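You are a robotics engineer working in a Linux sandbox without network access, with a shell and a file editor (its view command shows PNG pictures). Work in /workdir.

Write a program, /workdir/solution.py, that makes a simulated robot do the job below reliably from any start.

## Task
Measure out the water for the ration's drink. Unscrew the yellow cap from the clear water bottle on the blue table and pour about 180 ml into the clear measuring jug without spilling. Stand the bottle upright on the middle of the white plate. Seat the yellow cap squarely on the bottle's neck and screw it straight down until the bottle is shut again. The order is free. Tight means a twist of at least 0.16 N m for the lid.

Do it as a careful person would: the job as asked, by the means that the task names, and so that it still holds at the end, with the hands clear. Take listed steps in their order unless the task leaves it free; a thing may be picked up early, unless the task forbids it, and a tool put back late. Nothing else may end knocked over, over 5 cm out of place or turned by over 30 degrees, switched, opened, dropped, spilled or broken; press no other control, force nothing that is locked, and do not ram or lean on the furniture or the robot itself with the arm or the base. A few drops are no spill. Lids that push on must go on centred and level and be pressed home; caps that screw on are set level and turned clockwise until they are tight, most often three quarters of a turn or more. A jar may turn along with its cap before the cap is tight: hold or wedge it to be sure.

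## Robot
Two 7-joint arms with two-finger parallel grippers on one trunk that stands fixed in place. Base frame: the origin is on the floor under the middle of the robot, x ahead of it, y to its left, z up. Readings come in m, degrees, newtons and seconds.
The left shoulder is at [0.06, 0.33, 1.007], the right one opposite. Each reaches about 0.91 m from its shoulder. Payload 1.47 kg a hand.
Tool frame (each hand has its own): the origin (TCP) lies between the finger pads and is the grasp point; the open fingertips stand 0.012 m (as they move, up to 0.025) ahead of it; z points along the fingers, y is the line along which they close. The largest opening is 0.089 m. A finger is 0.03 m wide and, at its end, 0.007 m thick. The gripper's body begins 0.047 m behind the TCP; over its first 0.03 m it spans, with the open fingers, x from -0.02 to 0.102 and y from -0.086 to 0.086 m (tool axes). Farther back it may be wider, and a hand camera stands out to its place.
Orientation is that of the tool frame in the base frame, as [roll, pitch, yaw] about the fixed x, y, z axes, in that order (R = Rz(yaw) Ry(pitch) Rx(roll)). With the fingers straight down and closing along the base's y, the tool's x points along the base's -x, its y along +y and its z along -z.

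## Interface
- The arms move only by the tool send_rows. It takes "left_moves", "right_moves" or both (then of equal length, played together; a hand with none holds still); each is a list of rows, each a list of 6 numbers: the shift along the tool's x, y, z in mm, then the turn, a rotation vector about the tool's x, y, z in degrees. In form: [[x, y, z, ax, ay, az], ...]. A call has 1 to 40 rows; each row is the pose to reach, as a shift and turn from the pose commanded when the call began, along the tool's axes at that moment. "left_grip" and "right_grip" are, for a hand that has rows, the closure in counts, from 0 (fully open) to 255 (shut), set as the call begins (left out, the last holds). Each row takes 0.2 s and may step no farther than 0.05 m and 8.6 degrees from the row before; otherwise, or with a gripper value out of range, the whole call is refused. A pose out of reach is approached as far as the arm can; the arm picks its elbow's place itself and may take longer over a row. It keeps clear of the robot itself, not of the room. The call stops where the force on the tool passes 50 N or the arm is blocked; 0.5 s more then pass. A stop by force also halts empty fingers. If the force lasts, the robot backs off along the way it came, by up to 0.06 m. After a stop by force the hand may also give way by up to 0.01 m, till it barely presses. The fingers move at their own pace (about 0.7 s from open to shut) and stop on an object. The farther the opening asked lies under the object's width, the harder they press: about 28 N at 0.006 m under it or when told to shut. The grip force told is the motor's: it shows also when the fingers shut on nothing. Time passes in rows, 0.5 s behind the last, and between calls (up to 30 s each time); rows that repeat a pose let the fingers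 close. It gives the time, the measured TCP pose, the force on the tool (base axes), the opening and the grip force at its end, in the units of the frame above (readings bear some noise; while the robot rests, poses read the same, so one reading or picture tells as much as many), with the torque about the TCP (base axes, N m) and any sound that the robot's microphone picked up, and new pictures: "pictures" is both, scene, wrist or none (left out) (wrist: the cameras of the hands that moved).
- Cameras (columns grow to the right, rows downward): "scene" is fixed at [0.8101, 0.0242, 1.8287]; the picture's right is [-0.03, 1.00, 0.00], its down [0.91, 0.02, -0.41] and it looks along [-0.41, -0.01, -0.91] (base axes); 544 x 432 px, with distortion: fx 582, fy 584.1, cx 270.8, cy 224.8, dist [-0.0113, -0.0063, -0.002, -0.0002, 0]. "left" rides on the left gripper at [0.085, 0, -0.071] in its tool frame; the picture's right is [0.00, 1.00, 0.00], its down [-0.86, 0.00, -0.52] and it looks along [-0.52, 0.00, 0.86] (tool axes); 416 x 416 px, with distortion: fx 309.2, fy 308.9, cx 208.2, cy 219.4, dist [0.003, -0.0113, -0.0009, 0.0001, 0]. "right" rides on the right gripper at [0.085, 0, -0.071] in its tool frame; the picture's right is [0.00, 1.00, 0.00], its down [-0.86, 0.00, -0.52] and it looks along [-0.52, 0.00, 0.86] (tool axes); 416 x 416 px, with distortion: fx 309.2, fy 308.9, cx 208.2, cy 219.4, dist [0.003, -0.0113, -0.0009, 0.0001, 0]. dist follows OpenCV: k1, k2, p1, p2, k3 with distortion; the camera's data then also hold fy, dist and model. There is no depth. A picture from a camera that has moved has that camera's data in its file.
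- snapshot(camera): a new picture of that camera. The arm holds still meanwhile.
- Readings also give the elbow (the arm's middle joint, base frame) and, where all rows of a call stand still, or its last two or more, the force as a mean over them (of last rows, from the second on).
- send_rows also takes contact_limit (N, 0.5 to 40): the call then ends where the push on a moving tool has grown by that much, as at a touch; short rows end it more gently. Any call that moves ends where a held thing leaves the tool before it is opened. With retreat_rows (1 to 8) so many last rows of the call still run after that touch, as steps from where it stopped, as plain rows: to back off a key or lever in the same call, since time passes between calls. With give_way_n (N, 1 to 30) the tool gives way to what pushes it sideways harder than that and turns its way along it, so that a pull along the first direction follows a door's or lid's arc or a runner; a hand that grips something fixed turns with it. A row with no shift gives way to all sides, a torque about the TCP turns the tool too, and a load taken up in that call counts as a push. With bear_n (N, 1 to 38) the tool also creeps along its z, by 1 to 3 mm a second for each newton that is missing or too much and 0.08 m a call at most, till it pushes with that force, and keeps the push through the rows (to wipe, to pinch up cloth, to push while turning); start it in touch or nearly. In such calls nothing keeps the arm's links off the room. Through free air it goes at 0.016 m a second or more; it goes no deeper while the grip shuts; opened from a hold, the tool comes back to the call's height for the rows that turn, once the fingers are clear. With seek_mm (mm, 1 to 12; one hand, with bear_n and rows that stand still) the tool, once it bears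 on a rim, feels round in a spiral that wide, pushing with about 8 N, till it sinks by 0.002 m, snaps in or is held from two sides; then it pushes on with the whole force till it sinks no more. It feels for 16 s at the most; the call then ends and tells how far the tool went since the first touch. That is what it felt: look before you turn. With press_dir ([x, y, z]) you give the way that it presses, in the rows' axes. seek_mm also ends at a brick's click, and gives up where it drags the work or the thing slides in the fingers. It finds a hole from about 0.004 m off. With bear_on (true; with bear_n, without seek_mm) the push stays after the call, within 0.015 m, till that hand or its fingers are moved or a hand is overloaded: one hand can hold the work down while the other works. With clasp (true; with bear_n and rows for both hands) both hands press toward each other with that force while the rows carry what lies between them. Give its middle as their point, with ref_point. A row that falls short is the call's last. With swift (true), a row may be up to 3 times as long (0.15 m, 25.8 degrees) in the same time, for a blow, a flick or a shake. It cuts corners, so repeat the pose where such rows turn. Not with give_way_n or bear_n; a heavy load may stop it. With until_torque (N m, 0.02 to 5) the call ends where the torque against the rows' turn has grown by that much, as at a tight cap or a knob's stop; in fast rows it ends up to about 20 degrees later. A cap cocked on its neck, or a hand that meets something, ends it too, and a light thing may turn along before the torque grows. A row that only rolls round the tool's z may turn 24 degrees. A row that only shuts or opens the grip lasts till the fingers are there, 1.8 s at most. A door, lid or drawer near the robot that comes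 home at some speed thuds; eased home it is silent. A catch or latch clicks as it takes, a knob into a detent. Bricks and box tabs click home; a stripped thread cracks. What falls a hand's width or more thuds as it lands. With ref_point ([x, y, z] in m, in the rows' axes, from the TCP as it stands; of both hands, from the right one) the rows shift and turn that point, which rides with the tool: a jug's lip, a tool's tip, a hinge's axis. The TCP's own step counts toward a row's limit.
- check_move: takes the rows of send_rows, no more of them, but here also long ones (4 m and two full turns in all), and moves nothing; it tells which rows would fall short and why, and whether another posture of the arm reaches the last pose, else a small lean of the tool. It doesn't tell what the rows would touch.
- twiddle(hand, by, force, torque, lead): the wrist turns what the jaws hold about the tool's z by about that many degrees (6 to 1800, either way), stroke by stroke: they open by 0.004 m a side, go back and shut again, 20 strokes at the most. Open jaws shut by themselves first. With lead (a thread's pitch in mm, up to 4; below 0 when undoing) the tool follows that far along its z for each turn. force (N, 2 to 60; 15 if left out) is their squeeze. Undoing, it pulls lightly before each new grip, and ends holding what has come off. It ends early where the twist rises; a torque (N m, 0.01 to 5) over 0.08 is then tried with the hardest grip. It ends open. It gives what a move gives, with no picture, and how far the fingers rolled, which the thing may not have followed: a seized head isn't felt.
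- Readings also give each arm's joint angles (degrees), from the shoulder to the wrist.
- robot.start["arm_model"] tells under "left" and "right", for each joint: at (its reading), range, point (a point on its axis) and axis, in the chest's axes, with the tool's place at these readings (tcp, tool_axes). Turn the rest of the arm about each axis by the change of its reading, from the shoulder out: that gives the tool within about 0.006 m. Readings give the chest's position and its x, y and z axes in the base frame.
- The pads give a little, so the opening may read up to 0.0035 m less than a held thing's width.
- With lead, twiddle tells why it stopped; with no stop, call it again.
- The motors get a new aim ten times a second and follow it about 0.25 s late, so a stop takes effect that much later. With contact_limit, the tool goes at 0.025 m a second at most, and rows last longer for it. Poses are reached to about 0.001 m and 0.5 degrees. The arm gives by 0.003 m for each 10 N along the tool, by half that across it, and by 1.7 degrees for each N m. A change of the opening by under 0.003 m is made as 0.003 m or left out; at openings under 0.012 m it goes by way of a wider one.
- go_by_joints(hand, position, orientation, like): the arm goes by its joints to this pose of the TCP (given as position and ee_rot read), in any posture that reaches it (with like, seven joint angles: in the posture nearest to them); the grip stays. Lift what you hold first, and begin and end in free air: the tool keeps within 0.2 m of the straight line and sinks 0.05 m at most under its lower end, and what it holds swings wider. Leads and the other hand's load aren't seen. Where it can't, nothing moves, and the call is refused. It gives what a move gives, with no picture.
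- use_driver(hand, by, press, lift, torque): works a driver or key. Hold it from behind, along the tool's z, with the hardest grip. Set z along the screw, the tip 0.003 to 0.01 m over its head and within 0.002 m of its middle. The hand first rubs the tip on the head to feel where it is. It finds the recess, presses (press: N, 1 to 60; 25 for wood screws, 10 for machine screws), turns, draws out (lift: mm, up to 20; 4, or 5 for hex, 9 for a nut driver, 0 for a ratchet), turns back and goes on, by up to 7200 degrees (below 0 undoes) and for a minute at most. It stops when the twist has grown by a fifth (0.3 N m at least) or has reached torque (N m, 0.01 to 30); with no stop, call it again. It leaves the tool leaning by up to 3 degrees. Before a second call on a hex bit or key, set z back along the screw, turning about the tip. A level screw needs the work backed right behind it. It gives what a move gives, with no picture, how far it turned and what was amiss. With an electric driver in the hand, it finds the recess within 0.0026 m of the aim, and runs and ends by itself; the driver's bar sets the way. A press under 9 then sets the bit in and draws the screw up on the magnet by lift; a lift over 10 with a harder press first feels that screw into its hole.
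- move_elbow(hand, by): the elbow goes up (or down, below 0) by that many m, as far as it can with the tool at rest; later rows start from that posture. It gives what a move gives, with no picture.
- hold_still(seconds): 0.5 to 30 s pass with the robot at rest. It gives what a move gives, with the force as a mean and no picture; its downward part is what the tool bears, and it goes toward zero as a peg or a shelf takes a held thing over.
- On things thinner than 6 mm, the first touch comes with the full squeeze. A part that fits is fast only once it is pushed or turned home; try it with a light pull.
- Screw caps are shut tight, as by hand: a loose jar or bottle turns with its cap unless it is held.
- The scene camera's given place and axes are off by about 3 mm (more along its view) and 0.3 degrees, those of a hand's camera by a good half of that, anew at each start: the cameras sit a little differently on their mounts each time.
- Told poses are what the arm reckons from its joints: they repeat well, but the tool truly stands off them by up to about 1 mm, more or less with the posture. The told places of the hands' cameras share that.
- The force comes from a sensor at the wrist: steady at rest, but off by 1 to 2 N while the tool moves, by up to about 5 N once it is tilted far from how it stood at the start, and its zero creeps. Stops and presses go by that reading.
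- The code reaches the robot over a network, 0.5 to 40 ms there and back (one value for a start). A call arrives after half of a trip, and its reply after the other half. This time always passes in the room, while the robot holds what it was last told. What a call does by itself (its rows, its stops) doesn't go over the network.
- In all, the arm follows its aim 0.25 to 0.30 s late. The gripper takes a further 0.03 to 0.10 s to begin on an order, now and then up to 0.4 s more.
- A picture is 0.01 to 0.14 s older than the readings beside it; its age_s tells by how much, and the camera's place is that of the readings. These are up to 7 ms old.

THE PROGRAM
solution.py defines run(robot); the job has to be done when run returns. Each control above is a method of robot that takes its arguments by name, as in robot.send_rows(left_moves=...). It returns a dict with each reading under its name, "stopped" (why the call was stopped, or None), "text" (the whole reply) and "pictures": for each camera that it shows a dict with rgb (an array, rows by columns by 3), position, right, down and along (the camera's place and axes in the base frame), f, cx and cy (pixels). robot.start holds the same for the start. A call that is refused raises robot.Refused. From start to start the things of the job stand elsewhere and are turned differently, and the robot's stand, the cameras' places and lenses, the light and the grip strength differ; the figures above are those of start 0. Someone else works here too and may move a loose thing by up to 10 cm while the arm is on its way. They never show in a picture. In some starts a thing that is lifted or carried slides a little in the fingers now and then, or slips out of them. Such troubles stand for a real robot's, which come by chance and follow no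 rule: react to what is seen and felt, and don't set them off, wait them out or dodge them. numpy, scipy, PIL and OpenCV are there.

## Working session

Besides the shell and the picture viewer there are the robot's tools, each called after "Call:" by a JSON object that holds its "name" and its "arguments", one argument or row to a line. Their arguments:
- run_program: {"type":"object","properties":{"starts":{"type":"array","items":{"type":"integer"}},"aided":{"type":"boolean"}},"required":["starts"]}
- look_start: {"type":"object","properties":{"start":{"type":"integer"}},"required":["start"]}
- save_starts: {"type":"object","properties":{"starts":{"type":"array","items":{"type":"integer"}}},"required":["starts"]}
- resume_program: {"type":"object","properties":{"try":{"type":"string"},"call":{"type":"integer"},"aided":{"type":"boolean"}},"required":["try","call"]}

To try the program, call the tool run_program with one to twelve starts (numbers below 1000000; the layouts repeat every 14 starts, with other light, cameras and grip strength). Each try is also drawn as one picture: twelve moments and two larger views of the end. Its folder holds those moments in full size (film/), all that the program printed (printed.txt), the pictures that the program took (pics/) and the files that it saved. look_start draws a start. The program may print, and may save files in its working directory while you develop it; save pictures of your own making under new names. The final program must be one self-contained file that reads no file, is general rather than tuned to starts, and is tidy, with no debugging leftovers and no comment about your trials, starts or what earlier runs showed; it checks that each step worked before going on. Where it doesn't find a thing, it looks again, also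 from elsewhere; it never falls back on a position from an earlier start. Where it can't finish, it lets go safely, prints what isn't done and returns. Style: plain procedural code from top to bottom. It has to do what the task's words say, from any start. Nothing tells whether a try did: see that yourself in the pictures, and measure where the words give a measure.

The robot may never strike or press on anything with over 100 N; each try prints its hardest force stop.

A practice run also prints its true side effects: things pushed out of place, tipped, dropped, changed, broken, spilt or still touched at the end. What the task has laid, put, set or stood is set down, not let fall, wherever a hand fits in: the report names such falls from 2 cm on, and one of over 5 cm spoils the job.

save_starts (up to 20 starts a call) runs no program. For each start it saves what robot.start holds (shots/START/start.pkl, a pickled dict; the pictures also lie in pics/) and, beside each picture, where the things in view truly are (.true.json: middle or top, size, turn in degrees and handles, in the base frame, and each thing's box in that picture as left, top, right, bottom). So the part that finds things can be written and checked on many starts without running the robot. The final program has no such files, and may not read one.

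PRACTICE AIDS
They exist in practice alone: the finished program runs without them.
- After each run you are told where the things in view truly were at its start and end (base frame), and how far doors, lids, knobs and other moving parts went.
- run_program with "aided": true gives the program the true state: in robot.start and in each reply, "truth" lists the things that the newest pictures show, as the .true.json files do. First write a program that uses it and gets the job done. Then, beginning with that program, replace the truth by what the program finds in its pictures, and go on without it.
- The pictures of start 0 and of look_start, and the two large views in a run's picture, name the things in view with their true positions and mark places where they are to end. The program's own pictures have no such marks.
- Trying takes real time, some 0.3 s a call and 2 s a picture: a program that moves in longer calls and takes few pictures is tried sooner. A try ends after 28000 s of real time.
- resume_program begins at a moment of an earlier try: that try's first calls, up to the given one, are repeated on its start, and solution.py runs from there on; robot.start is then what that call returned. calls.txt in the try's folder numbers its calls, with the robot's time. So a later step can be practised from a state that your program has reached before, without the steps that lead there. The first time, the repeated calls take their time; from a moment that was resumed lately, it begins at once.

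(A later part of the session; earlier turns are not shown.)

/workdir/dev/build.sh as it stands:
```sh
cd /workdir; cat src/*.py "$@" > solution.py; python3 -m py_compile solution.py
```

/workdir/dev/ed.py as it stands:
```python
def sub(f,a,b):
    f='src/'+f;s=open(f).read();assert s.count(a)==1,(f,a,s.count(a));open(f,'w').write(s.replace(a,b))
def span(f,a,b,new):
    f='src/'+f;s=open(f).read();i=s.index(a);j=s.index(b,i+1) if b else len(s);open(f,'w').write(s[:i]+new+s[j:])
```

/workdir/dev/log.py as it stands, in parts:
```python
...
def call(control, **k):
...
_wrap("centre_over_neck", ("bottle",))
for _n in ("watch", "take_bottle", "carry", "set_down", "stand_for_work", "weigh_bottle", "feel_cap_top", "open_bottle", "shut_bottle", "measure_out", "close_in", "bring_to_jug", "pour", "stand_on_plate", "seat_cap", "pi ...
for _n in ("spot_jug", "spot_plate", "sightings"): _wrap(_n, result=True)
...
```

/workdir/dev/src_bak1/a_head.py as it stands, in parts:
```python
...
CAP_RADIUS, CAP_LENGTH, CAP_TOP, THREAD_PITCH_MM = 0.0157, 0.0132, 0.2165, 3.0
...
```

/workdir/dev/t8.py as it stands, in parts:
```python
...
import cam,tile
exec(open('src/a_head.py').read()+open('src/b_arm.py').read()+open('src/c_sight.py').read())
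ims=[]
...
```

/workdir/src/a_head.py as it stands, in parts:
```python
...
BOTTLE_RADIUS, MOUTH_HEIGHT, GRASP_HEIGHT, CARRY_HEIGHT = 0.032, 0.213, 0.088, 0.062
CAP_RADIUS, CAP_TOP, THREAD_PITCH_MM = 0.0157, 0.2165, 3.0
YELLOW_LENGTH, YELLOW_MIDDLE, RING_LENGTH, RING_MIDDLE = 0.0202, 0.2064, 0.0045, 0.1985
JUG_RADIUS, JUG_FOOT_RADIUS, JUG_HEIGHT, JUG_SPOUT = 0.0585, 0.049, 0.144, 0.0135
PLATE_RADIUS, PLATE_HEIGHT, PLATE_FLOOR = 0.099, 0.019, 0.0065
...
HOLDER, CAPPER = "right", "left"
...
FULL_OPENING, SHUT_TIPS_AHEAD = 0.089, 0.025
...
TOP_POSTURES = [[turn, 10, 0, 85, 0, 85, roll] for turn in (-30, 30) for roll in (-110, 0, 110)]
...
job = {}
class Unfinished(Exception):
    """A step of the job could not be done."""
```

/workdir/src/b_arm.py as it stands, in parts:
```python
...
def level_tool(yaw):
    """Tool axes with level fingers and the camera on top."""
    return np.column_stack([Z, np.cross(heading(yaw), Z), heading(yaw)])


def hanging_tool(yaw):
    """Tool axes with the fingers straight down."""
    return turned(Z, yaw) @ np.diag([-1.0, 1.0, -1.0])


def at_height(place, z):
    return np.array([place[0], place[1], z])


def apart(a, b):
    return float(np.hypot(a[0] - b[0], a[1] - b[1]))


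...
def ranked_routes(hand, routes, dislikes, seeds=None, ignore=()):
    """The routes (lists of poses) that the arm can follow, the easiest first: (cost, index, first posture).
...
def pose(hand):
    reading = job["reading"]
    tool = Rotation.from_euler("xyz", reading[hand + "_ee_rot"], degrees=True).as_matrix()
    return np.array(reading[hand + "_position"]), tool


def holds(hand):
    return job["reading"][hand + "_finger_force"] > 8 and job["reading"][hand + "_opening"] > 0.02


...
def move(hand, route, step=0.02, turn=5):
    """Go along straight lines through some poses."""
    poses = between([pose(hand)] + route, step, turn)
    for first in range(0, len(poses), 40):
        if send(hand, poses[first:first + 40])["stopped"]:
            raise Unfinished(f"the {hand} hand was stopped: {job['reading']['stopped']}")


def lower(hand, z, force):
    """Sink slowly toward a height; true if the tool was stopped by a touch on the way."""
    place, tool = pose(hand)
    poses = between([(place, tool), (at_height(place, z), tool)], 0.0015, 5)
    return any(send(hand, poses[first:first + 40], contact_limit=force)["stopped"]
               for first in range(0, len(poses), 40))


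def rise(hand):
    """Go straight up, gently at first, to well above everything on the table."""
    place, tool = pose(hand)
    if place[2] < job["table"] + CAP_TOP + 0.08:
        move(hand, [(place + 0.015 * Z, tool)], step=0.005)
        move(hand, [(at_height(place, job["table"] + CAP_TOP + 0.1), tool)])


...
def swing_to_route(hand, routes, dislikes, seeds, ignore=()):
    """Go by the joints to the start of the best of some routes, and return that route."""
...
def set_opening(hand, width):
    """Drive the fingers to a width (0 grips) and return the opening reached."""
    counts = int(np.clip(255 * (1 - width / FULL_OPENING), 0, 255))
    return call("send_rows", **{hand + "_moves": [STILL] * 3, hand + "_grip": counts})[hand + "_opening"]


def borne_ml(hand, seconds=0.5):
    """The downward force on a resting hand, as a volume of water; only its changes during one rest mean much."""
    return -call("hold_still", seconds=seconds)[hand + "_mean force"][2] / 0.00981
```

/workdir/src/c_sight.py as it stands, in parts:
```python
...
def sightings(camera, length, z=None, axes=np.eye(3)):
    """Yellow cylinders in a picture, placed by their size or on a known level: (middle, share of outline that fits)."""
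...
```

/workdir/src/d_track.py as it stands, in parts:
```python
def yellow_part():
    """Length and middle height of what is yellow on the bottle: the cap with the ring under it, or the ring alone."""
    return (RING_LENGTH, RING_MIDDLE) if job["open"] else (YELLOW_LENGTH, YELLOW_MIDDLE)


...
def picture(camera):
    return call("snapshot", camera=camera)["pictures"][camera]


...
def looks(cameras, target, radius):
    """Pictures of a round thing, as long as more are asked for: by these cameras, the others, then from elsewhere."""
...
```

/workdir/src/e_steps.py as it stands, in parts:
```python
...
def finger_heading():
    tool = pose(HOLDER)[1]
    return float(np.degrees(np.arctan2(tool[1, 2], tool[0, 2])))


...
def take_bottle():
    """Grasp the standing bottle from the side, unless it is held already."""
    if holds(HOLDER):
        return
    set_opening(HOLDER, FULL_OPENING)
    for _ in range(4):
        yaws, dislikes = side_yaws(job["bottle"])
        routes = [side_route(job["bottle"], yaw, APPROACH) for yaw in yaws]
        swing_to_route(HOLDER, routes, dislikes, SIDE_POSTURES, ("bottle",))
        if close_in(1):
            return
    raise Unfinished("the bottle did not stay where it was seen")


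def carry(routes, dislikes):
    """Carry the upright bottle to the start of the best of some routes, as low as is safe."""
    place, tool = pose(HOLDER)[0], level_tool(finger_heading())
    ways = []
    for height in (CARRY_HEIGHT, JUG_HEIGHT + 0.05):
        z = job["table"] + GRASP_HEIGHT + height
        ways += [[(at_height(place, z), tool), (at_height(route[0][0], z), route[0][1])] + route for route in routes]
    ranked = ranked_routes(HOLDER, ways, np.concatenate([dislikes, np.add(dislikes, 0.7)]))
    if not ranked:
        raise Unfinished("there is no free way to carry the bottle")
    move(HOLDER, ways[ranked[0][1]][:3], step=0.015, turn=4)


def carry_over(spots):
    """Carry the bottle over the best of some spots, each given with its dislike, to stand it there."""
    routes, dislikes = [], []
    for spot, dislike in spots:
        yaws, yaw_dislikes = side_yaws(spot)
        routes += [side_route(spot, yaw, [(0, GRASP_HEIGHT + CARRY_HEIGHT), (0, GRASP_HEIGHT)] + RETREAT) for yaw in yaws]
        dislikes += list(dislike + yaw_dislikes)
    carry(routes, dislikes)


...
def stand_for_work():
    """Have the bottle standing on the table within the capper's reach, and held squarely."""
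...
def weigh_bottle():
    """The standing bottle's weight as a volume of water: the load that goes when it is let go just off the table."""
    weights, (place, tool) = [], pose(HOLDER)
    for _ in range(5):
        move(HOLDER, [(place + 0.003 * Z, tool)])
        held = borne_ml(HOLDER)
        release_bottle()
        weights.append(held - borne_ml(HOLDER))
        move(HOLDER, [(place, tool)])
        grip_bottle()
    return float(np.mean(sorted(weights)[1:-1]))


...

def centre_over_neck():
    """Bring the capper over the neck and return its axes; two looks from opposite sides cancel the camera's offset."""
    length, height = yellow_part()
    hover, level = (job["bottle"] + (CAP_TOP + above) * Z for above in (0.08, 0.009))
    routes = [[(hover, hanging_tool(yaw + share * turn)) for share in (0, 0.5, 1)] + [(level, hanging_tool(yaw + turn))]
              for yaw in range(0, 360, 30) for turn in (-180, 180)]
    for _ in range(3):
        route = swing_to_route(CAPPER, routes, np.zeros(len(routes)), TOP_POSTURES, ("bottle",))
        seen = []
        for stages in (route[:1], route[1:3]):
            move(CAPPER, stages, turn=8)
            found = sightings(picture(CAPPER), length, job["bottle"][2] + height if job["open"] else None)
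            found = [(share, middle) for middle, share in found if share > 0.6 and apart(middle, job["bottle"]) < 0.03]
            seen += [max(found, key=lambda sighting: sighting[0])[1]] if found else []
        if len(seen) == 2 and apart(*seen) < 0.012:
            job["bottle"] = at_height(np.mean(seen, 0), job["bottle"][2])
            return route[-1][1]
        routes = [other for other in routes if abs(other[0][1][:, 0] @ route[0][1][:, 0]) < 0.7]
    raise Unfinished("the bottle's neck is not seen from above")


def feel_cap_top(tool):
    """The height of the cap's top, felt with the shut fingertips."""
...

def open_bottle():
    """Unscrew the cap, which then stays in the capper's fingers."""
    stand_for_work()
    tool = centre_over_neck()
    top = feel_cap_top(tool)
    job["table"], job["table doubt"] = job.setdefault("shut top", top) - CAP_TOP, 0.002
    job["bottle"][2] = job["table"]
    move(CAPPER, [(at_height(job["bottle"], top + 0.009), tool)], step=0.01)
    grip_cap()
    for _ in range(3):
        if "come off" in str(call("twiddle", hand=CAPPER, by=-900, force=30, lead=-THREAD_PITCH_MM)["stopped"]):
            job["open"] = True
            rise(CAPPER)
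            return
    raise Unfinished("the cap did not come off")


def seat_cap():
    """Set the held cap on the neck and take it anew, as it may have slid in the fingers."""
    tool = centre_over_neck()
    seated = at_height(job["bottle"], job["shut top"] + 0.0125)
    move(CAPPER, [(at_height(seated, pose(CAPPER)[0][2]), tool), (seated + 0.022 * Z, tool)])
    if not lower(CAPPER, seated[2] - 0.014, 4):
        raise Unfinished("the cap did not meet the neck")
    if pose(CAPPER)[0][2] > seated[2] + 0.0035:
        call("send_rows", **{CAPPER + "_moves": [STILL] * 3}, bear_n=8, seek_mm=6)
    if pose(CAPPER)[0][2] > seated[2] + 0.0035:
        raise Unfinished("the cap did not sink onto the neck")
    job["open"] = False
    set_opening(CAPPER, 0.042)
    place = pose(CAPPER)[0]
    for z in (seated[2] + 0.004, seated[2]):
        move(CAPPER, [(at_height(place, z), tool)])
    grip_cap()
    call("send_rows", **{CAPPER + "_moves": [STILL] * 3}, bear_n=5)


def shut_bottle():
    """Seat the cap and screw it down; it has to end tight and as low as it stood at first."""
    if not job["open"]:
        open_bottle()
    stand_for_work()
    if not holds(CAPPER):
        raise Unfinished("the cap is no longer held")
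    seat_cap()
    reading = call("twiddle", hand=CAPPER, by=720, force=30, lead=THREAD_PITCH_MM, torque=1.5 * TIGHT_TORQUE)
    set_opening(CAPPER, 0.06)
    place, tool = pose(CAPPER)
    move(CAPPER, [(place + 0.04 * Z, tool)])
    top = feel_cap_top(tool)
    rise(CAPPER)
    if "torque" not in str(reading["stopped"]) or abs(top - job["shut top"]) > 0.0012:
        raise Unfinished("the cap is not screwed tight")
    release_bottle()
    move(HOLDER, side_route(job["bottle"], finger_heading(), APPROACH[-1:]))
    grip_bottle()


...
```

```bash
cd /workdir && python3 - <<'E'
exec(open('dev/ed.py').read())
sub('a_head.py','''YELLOW_LENGTH, YELLOW_MIDDLE, RING_LENGTH, RING_MIDDLE = 0.0202, 0.2064, 0.0045, 0.1985
''','''CAP_LENGTH, YELLOW_LENGTH, YELLOW_MIDDLE, RING_LENGTH, RING_MIDDLE = 0.0133, 0.0202, 0.2064, 0.0045, 0.1985
''')
span('e_steps.py','def carry(routes','def carry_over','''def carry(routes, dislikes):
    """Carry the upright bottle to the start of the best of some routes: low if it can, climbing well before the end."""
    place, tool = pose(HOLDER)[0], level_tool(finger_heading())
    ways = []
    for height, route in itertools.product((CARRY_HEIGHT, JUG_HEIGHT + 0.05), routes):
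        (goal, goal_tool), z = route[0], job["table"] + GRASP_HEIGHT + height
        short = goal + (place - goal) * 0.1 / max(0.1, apart(place, goal))
        corners = (short, z), (short, max(z, goal[2])), (goal, max(z, goal[2]))
        ways.append([(at_height(place, z), tool)] + [(at_height(*corner), goal_tool) for corner in corners] + route)
    ranked = ranked_routes(HOLDER, ways, np.concatenate([dislikes, np.add(dislikes, 0.7)]))
    if not ranked:
        raise Unfinished("there is no free way to carry the bottle")
    move(HOLDER, ways[ranked[0][1]][:5], step=0.015, turn=4)


''')
sub('e_steps.py','''        weights.append(held - borne_ml(HOLDER))
        move''','''        weights.append(held - borne_ml(HOLDER))
        place, job["bottle"] = place + 0.001 * tool[:, 2], job["bottle"] + 0.001 * tool[:, 2]  # each grip nudges it on
        move''')
span('e_steps.py','def centre_over_neck','def seat_cap','''def centre_over(middle, length, top):
    """Bring the capper over a yellow part, to work at a cap's top this high. Return that point and the tool's axes.

    Two looks from opposite sides cancel the offset of the camera.
    """
    hover, low = at_height(middle, top + 0.08), at_height(middle, top + 0.01)
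    routes = [[(hover, hanging_tool(yaw + share * turn)) for share in (0, 0.5, 1)] + [(low, hanging_tool(yaw + turn))]
              for yaw in range(0, 360, 30) for turn in (-180, 180)]
    routes = [[(at_height(middle, job["table"] + CAP_TOP + 0.08), route[0][1])] + route for route in routes]
    for _ in range(3):
        route = swing_to_route(CAPPER, routes, np.zeros(len(routes)), TOP_POSTURES)
        seen = []
        for stages in (route[1:2], route[2:4]):
            move(CAPPER, stages, turn=8)
            found = sightings(picture(CAPPER), length, middle[2] if length == RING_LENGTH else None)
            found = [(share, place) for place, share in found if share > 0.6 and apart(place, middle) < 0.03]
            seen += [max(found, key=lambda sighting: sighting[0])[1]] if found else []
        if len(seen) == 2 and apart(*seen) < 0.016:
            return at_height(np.mean(seen, 0), top), route[-1][1]
        rise(CAPPER)
        routes = [other for other in routes if abs(other[0][1][:, 0] @ route[0][1][:, 0]) < 0.7]
    raise Unfinished("the cap or the neck is not seen from above")


def centre_over_neck():
    length, height = yellow_part()
    top, tool = centre_over(job["bottle"] + height * Z, length, job["bottle"][2] + CAP_TOP)
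    job["bottle"] = at_height(top, job["bottle"][2])
    return top, tool


def feel_cap(top, tool):
    """The height of the cap's top, felt with the shut fingertips."""
    set_opening(CAPPER, 0)
    above = top + (SHUT_TIPS_AHEAD + 0.015) * Z
    move(CAPPER, [(at_height(above, pose(CAPPER)[0][2]), tool), (above, tool)])
    if not lower(CAPPER, above[2] - 0.03, 3):
        raise Unfinished("the cap was not felt")
    height = pose(CAPPER)[0][2] - SHUT_TIPS_AHEAD
    move(CAPPER, [(above, tool)])
    set_opening(CAPPER, 0.06)
    return height


def grip_cap():
    if abs(set_opening(CAPPER, 0) - 2 * CAP_RADIUS) > 0.002:
        set_opening(CAPPER, 0.06)
        raise Unfinished("the fingers did not close on the cap")


def take_cap(top, tool):
    """Grip the cap from above, and return how high its top was felt to be."""
    height = feel_cap(top, tool)
    move(CAPPER, [(at_height(top, height + 0.0105), tool)], step=0.01)
    grip_cap()
    return height


def regain_cap():
    """Look for the cap that has left the fingers. It may be on the neck again; from the table it is picked up."""
    neck, level = job["bottle"] + YELLOW_MIDDLE * Z, job["table"] + CAP_LENGTH / 2
    for camera in looks([CAPPER], at_height(pose(CAPPER)[0], level), 0.1):
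        if any(share > 0.75 and np.linalg.norm(place - neck) < 0.03 for place, share in sightings(camera, YELLOW_LENGTH)):
            job["open"] = False
            return
        for place, share in sightings(camera, CAP_LENGTH, level):
            if share > 0.75 and 0.04 < apart(place, neck) < 0.6:
                take_cap(*centre_over(place, CAP_LENGTH, job["table"] + CAP_LENGTH))
                rise(CAPPER)
                return
    raise Unfinished("the fallen cap is not found")


def open_bottle():
    """Have the cap off the bottle and in the capper's fingers."""
    stand_for_work()
    if job["open"] and not holds(CAPPER):
        regain_cap()
    if job["open"]:
        return
    job.setdefault("shut top", take_cap(*centre_over_neck()))
    job["table"] = job["bottle"][2] = job["shut top"] - CAP_TOP
    job["table doubt"] = 0.002
    for _ in range(3):
        if "come off" in str(call("twiddle", hand=CAPPER, by=-900, force=30, lead=-THREAD_PITCH_MM)["stopped"]):
            job["open"] = True
            rise(CAPPER)
            return
    raise Unfinished("the cap did not come off")


''')
sub('e_steps.py','''    tool = centre_over_neck()
    seated = at_height(job["bottle"], job["shut top"] + 0.0125)
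''','''    top, tool = centre_over_neck()
    seated = top + 0.0125 * Z
''')
sub('e_steps.py','''    if not job["open"]:
        open_bottle()
    stand_for_work()
    if not holds(CAPPER):
        raise Unfinished("the cap is no longer held")
    seat_cap()
''','''    open_bottle()
    seat_cap()
''')
sub('e_steps.py','''    top = feel_cap_top(tool)
    rise(CAPPER)
    if "torque" not in str(reading["stopped"]) or abs(top - job["shut top"]) > 0.0012:''','''    height = feel_cap(at_height(place, job["shut top"]), tool)
    rise(CAPPER)
    if "torque" not in str(reading["stopped"]) or abs(height - job["shut top"]) > 0.0012:''')
sub('e_steps.py','''    for _ in range(4):
        stand_for_work()
        weight = weigh_bottle()''','''    for _ in range(4):
        open_bottle()
        weight = weigh_bottle()''')
s=open('dev/log.py').read().replace('"feel_cap_top"','"feel_cap"').replace('"pick_up_cap"','"regain_cap"');open('dev/log.py','w').write(s)
E
sh dev/build.sh dev/log.py; sed -n '/^def stand_for_work/,/^# ----.*pouring/p' src/e_steps.py | sed -n '1,32p'; grep -n "leave_neck\|feel_cap_top" src/*
```

```text
def stand_for_work():
    """Have the bottle standing on the table within the capper's reach, and held squarely."""
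    for _ in range(3):
        take_bottle()
        spots = bare_spots(job["bottle"], 0.065)
        if spots[0][0] is job["bottle"] and np.linalg.norm(pose(HOLDER)[0] - job["bottle"] - GRASP_HEIGHT * Z) < 0.015:
            return
        carry_over(spots)
        set_down(job["table"], 2)  # it may have slid in the fingers, so it is taken anew
        if close_in(3):
            return
    raise Unfinished("the bottle did not stay where it was set down")


def weigh_bottle():
    """The standing bottle's weight as a volume of water: the load that goes when it is let go just off the table."""
    weights, (place, tool) = [], pose(HOLDER)
    for _ in range(5):
        move(HOLDER, [(place + 0.003 * Z, tool)])
        held = borne_ml(HOLDER)
        release_bottle()
        weights.append(held - borne_ml(HOLDER))
        place, job["bottle"] = place + 0.001 * tool[:, 2], job["bottle"] + 0.001 * tool[:, 2]  # each grip nudges it on
        move(HOLDER, [(place, tool)])
        grip_bottle()
    return float(np.mean(sorted(weights)[1:-1]))


# ---------------------------------------------------------------- the cap

def centre_over(middle, length, top):
    """Bring the capper over a yellow part, to work at a cap's top this high. Return that point and the tool's axes.
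```

```bash
cd /workdir && ls && ls src dev && wc -l src/* solution.py && cat src/a_head.py src/b_arm.py
```

```text
__pycache__
dev
pics
runs
shots
solution.py
src
start0
dev:
base.py
build.sh
cam.py
e1.py
e2.py
e3.py
e4.py
e5.py
ed.py
exp.py
ikcheck.py
kin.py
log.py
m_left0.png
m_left1.png
m_right0.png
m_right1.png
m_scene0.png
m_scene1.png
mask.py
mont.py
off.py
plan2.py
plan_test.py
pour_probe.py
pourdata.py
shots.py
showpour.py
spill.sh
src_bak1
t1.py
t10.py
t11.py
t12.py
t13.py
t14.py
t15.py
t16.py
t17.py
t18.py
t19.py
t2.py
t20.py
t21.py
t22.py
t23.py
t24.py
t25.py
t26.py
t27.py
t3.py
t4.py
t5.py
t6.py
t7.py
t8.py
t9.py
tile.py
v.png

src:
a_head.py
b_arm.py
c_sight.py
d_track.py
e_steps.py
z_run.py
    58 src/a_head.py
   280 src/b_arm.py
   146 src/c_sight.py
   195 src/d_track.py
   383 src/e_steps.py
    59 src/z_run.py
  1192 solution.py
  2313 total
"""Measure 180 ml of water from a capped bottle into a jug, cap the bottle and stand it on the plate.

One hand holds the bottle from the side; the other works the cap from above and lends its camera.
Lengths are in m, angles in degrees, forces in N and volumes in ml.
"""
import itertools
import warnings

import cv2
import numpy as np
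from scipy.optimize import least_squares
from scipy.spatial.transform import Rotation

# The job
WANTED_ML = 180.0
TIGHT_TORQUE = 0.16

# The things; heights count from each thing's foot
BOTTLE_RADIUS, MOUTH_HEIGHT, GRASP_HEIGHT, CARRY_HEIGHT = 0.032, 0.213, 0.088, 0.062
CAP_RADIUS, CAP_TOP, THREAD_PITCH_MM = 0.0157, 0.2165, 3.0
CAP_LENGTH, YELLOW_LENGTH, YELLOW_MIDDLE, RING_LENGTH, RING_MIDDLE = 0.0133, 0.0202, 0.2064, 0.0045, 0.1985
JUG_RADIUS, JUG_FOOT_RADIUS, JUG_HEIGHT, JUG_SPOUT = 0.0585, 0.049, 0.144, 0.0135
PLATE_RADIUS, PLATE_HEIGHT, PLATE_FLOOR = 0.099, 0.019, 0.0065
CLUTTER_HEIGHT, MAP_CELL = 0.11, 0.01

# The weight (as water, its own included) that the bottle keeps at each tilt, and how fast the rest runs out
KEEPING_TILTS = (45, 60, 70, 75, 80, 83, 86, 89, 92, 95, 98, 102, 110)
KEPT_WEIGHTS = (530, 522, 493, 458, 395, 325, 252, 186, 130, 79, 49, 31, 21)
OUTFLOW = 0.032

# The robot
HOLDER, CAPPER = "right", "left"
CAMERA_PLACE = np.array([0.085, 0.0, -0.071])
FULL_OPENING, SHUT_TIPS_AHEAD = 0.089, 0.025
POLE = (-0.1, 0.0, 0.04, 1.65)
HAND_BALLS = np.array([[0, 0, -0.247, 0.05], [0, 0, -0.19, 0.048], [0, 0, -0.13, 0.048], [0, 0, -0.085, 0.042],
                       [0, 0.058, -0.055, 0.03], [0, -0.058, -0.055, 0.03], [0.08, 0, -0.072, 0.028],
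                       [0, 0.045, -0.005, 0.02], [0, -0.045, -0.005, 0.02]])
BOTTLE_BALLS = np.array([[-0.06, 0, 0, 0.036], [-0.02, 0, 0, 0.033], [0.025, 0, 0, 0.033], [0.07, 0, 0, 0.026],
                         [0.112, 0, 0, 0.017]])
SIDE_POSTURES = [[turn, 50, swivel, 135, 120, 55, -150] for turn, swivel in
                 ((-110, 70), (-60, 50), (-30, 20), (0, 10), (20, -20), (50, -30), (80, -50))]
TOP_POSTURES = [[turn, 10, 0, 85, 0, 85, roll] for turn in (-30, 30) for roll in (-110, 0, 110)]

# The holder's way to a standing bottle, in at its slim shoulder and down round its body, and its way back:
# distances behind the bottle and heights
APPROACH = [(0.15, 0.3), (0.15, 0.16), (0.07, 0.15), (0, 0.145), (0, GRASP_HEIGHT)]
RETREAT = [(0.035, GRASP_HEIGHT + 0.01), APPROACH[2], APPROACH[1]]

X, Y, Z = np.eye(3)
WAYS = np.array([[np.cos(angle), np.sin(angle)] for angle in np.radians(np.arange(0, 360, 7.5))]).T
STILL = [0.0] * 6
job = {}


class Unfinished(Exception):
    """A step of the job could not be done."""


# ---------------------------------------------------------------- geometry and the arms' model

def turned(axis, degrees):
    return Rotation.from_rotvec(np.radians(degrees) * np.asarray(axis, float)).as_matrix()


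def heading(degrees):
    return np.array([np.cos(np.radians(degrees)), np.sin(np.radians(degrees)), 0.0])


def level_tool(yaw):
    """Tool axes with level fingers and the camera on top."""
    return np.column_stack([Z, np.cross(heading(yaw), Z), heading(yaw)])


def hanging_tool(yaw):
    """Tool axes with the fingers straight down."""
    return turned(Z, yaw) @ np.diag([-1.0, 1.0, -1.0])


def at_height(place, z):
    return np.array([place[0], place[1], z])


def apart(a, b):
    return float(np.hypot(a[0] - b[0], a[1] - b[1]))


def other_hand(hand):
    return CAPPER if hand == HOLDER else HOLDER


def read_arm(start, hand):
    """The arm's joint axes and tool in the base frame."""
    model, chest, origin = start["arm_model"][hand], np.array(start["chest axes"]).T, start["chest position"]
    axes = np.array(model["axis"]) @ chest.T
    return {"at": np.array(model["at"]), "range": np.array(model["range"]),
            "axes": axes / np.linalg.norm(axes, axis=1, keepdims=True),
            "points": np.array(model["point"]) @ chest.T + origin, "tcp": chest @ model["tcp"] + origin,
            "tool": Rotation.from_matrix(chest @ np.array(model["tool_axes"]).T).as_matrix()}


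def chain(hand, postures):
    """For each posture: the TCP, the tool's axes, and each joint's point and axis."""
    arm, postures = job["arms"][hand], np.atleast_2d(postures)
    rotation, shift = np.tile(np.eye(3), (len(postures), 1, 1)), np.zeros((len(postures), 3))
    points, axes = [], []
    for point, axis, angles in zip(arm["points"], arm["axes"], np.radians(postures - arm["at"]).T):
        points.append(rotation @ point + shift)
        axes.append(rotation @ axis)
        rotation = rotation @ Rotation.from_rotvec(angles[:, None] * axis).as_matrix()
        shift = points[-1] - rotation @ point
    return rotation @ arm["tcp"] + shift, rotation @ arm["tool"], np.stack(points, 1), np.stack(axes, 1)


def solve(hand, places, tools, postures, rounds=8):
    """The postures nearest to the given ones that reach the poses, and which of them do."""
    low, high = job["arms"][hand]["range"].T
    for _ in range(rounds):
        tcp, tool, points, axes = chain(hand, postures)
        twist = Rotation.from_matrix(tools @ tool.transpose(0, 2, 1)).as_rotvec()
        error = np.hstack([places - tcp, 0.3 * twist])
        jacobian = np.concatenate([np.cross(axes, tcp[:, None] - points), 0.3 * axes], 2)
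        normal = jacobian.transpose(0, 2, 1) @ jacobian + 1e-4 * np.eye(6)
        step = np.degrees(jacobian @ np.linalg.solve(normal, error[..., None]))[..., 0]
        step *= 20 / np.maximum(20, np.abs(step).max(1, keepdims=True))
        postures = np.clip(postures + step, low + 2, high - 2)
    return postures, np.linalg.norm(error, axis=1) < 0.001


def balls(hand, postures):
    """Centres and radii of balls that wrap the arm (9), the hand and the bottle that it may carry."""
    tcp, tool, points, _ = chain(hand, postures)
    riding = np.vstack([HAND_BALLS, BOTTLE_BALLS]) if hand == HOLDER and holds(hand) else HAND_BALLS
    upper = [points[:, 1] + share * (points[:, 3] - points[:, 1]) for share in (0.25, 0.5, 0.75, 1.0)]
    fore = [points[:, 3] + share * (points[:, 5] - points[:, 3]) for share in (0.2, 0.4, 0.6, 0.8, 1.0)]
    centres = np.concatenate([np.stack(upper + fore, 1), tcp[:, None] + riding[:, :3] @ tool.transpose(0, 2, 1)], 1)
    return centres, np.concatenate([[0.075] * 4, [0.07, 0.07, 0.065, 0.065, 0.06], riding[:, 3]])


def post_gaps(centres, radii, posts):
    """How far each ball stays from the nearest of some upright cylinders (x, y, radius, top)."""
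    posts = np.reshape(posts, (-1, 4))
    beside = np.linalg.norm(centres[..., None, :2] - posts[:, :2], axis=-1) - posts[:, 2]
    above = centres[..., None, 2] - posts[:, 3]
    gaps = np.hypot(np.maximum(beside, 0), np.maximum(above, 0)) + np.minimum(np.maximum(beside, above), 0)
    return gaps.min(-1, initial=1.0) - radii


def ball_gaps(centres, radii, other_centres, other_radii):
    return (np.linalg.norm(centres[:, :, None] - other_centres[:, None], axis=-1) - other_radii).min(-1) - radii


def gaps(hand, postures, ignore=()):
    """For each posture and ball, the distance to the robot itself, the table and the known things."""
    centres, radii = balls(hand, postures)
    other = other_hand(hand)
    own_column, other_column = ((*job["arms"][name]["points"][1][:2], 0.07, job["arms"][name]["points"][1][2] + 0.06)
                                for name in (hand, other))
    posts = [POLE, other_column] + [post for name, posts in job["posts"].items() if name not in ignore for post in posts]
    result = post_gaps(centres, radii, posts)
    result[:, :18] = np.minimum(result[:, :18], centres[:, :18, 2] - radii[:18] - job["table"])
    result[:, 7:] = np.minimum(result[:, 7:], post_gaps(centres[:, 7:], radii[7:], own_column))
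    result[:, 9:] = np.minimum(result[:, 9:], ball_gaps(centres[:, 9:], radii[9:], centres[:, :5], radii[:5]))
    if "other arm" not in ignore:
        other_centres, other_radii = balls(other, joints(other))
        other_radii[:9] += 0.025
        result = np.minimum(result, ball_gaps(centres, radii, other_centres, other_radii))
    return result


def clutter_distance(places):
    cells = job["cells"]
    index = np.clip(np.round((places[..., :2] - cells[0, 0]) / MAP_CELL).astype(int), 0, len(cells) - 1)
    return job["clutter distance"][index[..., 0], index[..., 1]]


def strain(hand, postures, ignore):
    """How awkward each posture is (near joint limits, stretched, close to things), and its least gap."""
    low, high = job["arms"][hand]["range"].T
    cost = (np.maximum(0, 22 - np.minimum(postures - low, high - postures)) ** 2).sum(1) / 100
    cost += np.maximum(0, 60 - postures[:, 3]) ** 2 / 200
    if hand == HOLDER:  # with the upper arm upright, the elbow's path cannot be foreseen
        cost += np.maximum(0, 20 - postures[:, 1]).clip(max=25) ** 2 / 150
    room = gaps(hand, postures, ignore)
    cost += (np.maximum(0, 0.045 - room) ** 2).sum(1) / 0.015 ** 2
    centres, radii = balls(hand, postures)
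    among_clutter = centres[..., 2] - radii < job["table"] + CLUTTER_HEIGHT
    cost += (among_clutter * np.clip(radii + 0.01 - clutter_distance(centres), 0, 0.03)).sum(1) / 0.02
    return cost, room.min(1)


def ranked_routes(hand, routes, dislikes, seeds=None, ignore=()):
    """The routes (lists of poses) that the arm can follow, the easiest first: (cost, index, first posture).

    With seeds, a route starts in a posture of their kind; without, it starts from the arm's present posture.
    """
    least = 0.003 if seeds else min(0.003, gaps(hand, joints(hand)[None], ignore).min() - 0.004)
    routes = [route[:1] + between(route, 0.04, 10) if seeds else between([pose(hand)] + route, 0.04, 10)
              for route in routes]
    starts = np.array(seeds or [joints(hand)], float)
    index, postures = np.repeat(np.arange(len(routes)), len(starts)), np.tile(starts, (len(routes), 1))
    first, worst, total = postures, np.zeros(len(index)), np.array(dislikes, float)[index]
    for stage in range(max(map(len, routes), default=0)):
        places, tools = (np.array([routes[k][min(stage, len(routes[k]) - 1)][part] for k in index]) for part in (0, 1))
        before, (postures, good) = postures, solve(hand, places, tools, postures, 30 if seeds and not stage else 5)
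        if seeds and not stage:
            first = postures
            if seeds is SIDE_POSTURES:
                good &= (first[:, 1] > 12) & (first[:, 4] > 10) & (first[:, 5] > 5) & (first[:, 6] < -95)
            else:
                good &= (np.abs(first[:, 4]) < 75) & (first[:, 5] > 20) & (np.abs(first[:, 2]) < 75)
        else:
            good &= np.abs(postures - before).max(1) < 40
        cost, room = strain(hand, postures, ignore)
        worst, total = np.maximum(worst, cost), total + 0.05 * cost * [stage < len(routes[k]) for k in index]
        index, postures, first, worst, total = (part[good & (room > least)] for part in
                                                (index, postures, first, worst, total))
        if not len(index):
            break
    return [(worst[k] + total[k], index[k], first[k]) for k in np.argsort(worst + total)]


def swing_path(hand, goal):
    """Postures that lead to the goal through free air, higher than anything on the table, or None."""
    start, random = joints(hand), np.random.default_rng(0)
    least = min(0.02, gaps(hand, np.array([start, goal])).min() - 0.001)
    low, high = job["arms"][hand]["range"].T
    for attempt in range(100):
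        via = np.clip((start + goal) / 2 + min(attempt, 35) * random.normal(size=7), low + 10, high - 10)
        legs = [np.linspace(a, b, 3 * int(np.abs(b - a).max() // 24) + 4)[1:] for a, b in ((start, via), (via, goal))]
        path = np.vstack(legs)
        centres, radii = balls(hand, path)
        if gaps(hand, path).min() > least and (centres[:, 4:, 2] - radii[4:]).min() > job["table"] + CAP_TOP + 0.015:
            return path[2::3]
    return None


def between(poses, step, turn):
    """The poses after the first, filled in so that none is more than a step and a turn from the last."""
    result = []
    for (place, tool), (next_place, next_tool) in zip(poses, poses[1:]):
        twist = Rotation.from_matrix(tool.T @ next_tool).as_rotvec(degrees=True)
        count = int(np.ceil(max(np.linalg.norm(next_place - place) / step, np.linalg.norm(twist) / turn, 1)))
        result += [(place + (next_place - place) * k / count, tool @ turned(twist, k / count))
                   for k in range(1, count + 1)]
    return result


# ---------------------------------------------------------------- moving

def call(control, **arguments):
    reply = getattr(job["robot"], control)(**arguments)
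    job["reading"] = {**job["reading"], **reply}
    return reply


def joints(hand):
    return np.array(job["reading"][hand + "_joint angles"])


def pose(hand):
    reading = job["reading"]
    tool = Rotation.from_euler("xyz", reading[hand + "_ee_rot"], degrees=True).as_matrix()
    return np.array(reading[hand + "_position"]), tool


def holds(hand):
    return job["reading"][hand + "_finger_force"] > 8 and job["reading"][hand + "_opening"] > 0.02


def send(hand, poses, **options):
    """Send poses in the base frame as rows."""
    place, tool = pose(hand)
    rows = [[*(1000 * tool.T @ (p - place)), *Rotation.from_matrix(tool.T @ t).as_rotvec(degrees=True)]
            for p, t in poses]
    return call("send_rows", **{hand + "_moves": np.array(rows).tolist()}, **options)


def move(hand, route, step=0.02, turn=5):
    """Go along straight lines through some poses."""
    poses = between([pose(hand)] + route, step, turn)
    for first in range(0, len(poses), 40):
        if send(hand, poses[first:first + 40])["stopped"]:
            raise Unfinished(f"the {hand} hand was stopped: {job['reading']['stopped']}")


def lower(hand, z, force):
    """Sink slowly toward a height; true if the tool was stopped by a touch on the way."""
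    place, tool = pose(hand)
    poses = between([(place, tool), (at_height(place, z), tool)], 0.0015, 5)
    return any(send(hand, poses[first:first + 40], contact_limit=force)["stopped"]
               for first in range(0, len(poses), 40))


def rise(hand):
    """Go straight up, gently at first, to well above everything on the table."""
    place, tool = pose(hand)
    if place[2] < job["table"] + CAP_TOP + 0.08:
        move(hand, [(place + 0.015 * Z, tool)], step=0.005)
        move(hand, [(at_height(place, job["table"] + CAP_TOP + 0.1), tool)])


def swing(hand, path):
    """Go through some postures; false where the robot knows no way to the next."""
    for posture, place, tool in zip(path, *chain(hand, path)[:2]):
        with warnings.catch_warnings():
            warnings.simplefilter("ignore")
            angles = Rotation.from_matrix(tool).as_euler("xyz", degrees=True)
        try:
            reading = call("go_by_joints", hand=hand, position=place.tolist(), orientation=angles.tolist(),
                           like=posture.tolist())
        except job["robot"].Refused:
            return False
        if reading["stopped"]:
            raise Unfinished(f"the {hand} arm was stopped: {reading['stopped']}")
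    return True


def swing_to_route(hand, routes, dislikes, seeds, ignore=()):
    """Go by the joints to the start of the best of some routes, and return that route."""
    ranked = ranked_routes(hand, routes, dislikes, seeds, ignore)
    ranked.sort(key=lambda entry: entry[0] + np.abs(entry[2] - joints(hand)).sum() / 1000)
    for _, index, goal in ranked[:40]:
        path = swing_path(hand, goal)
        if path is not None and swing(hand, path):
            return routes[index]
    raise Unfinished(f"the {hand} hand has no free way to its next place")


def set_opening(hand, width):
    """Drive the fingers to a width (0 grips) and return the opening reached."""
    counts = int(np.clip(255 * (1 - width / FULL_OPENING), 0, 255))
    return call("send_rows", **{hand + "_moves": [STILL] * 3, hand + "_grip": counts})[hand + "_opening"]


def borne_ml(hand, seconds=0.5):
    """The downward force on a resting hand, as a volume of water; only its changes during one rest mean much."""
    return -call("hold_still", seconds=seconds)[hand + "_mean force"][2] / 0.00981
```

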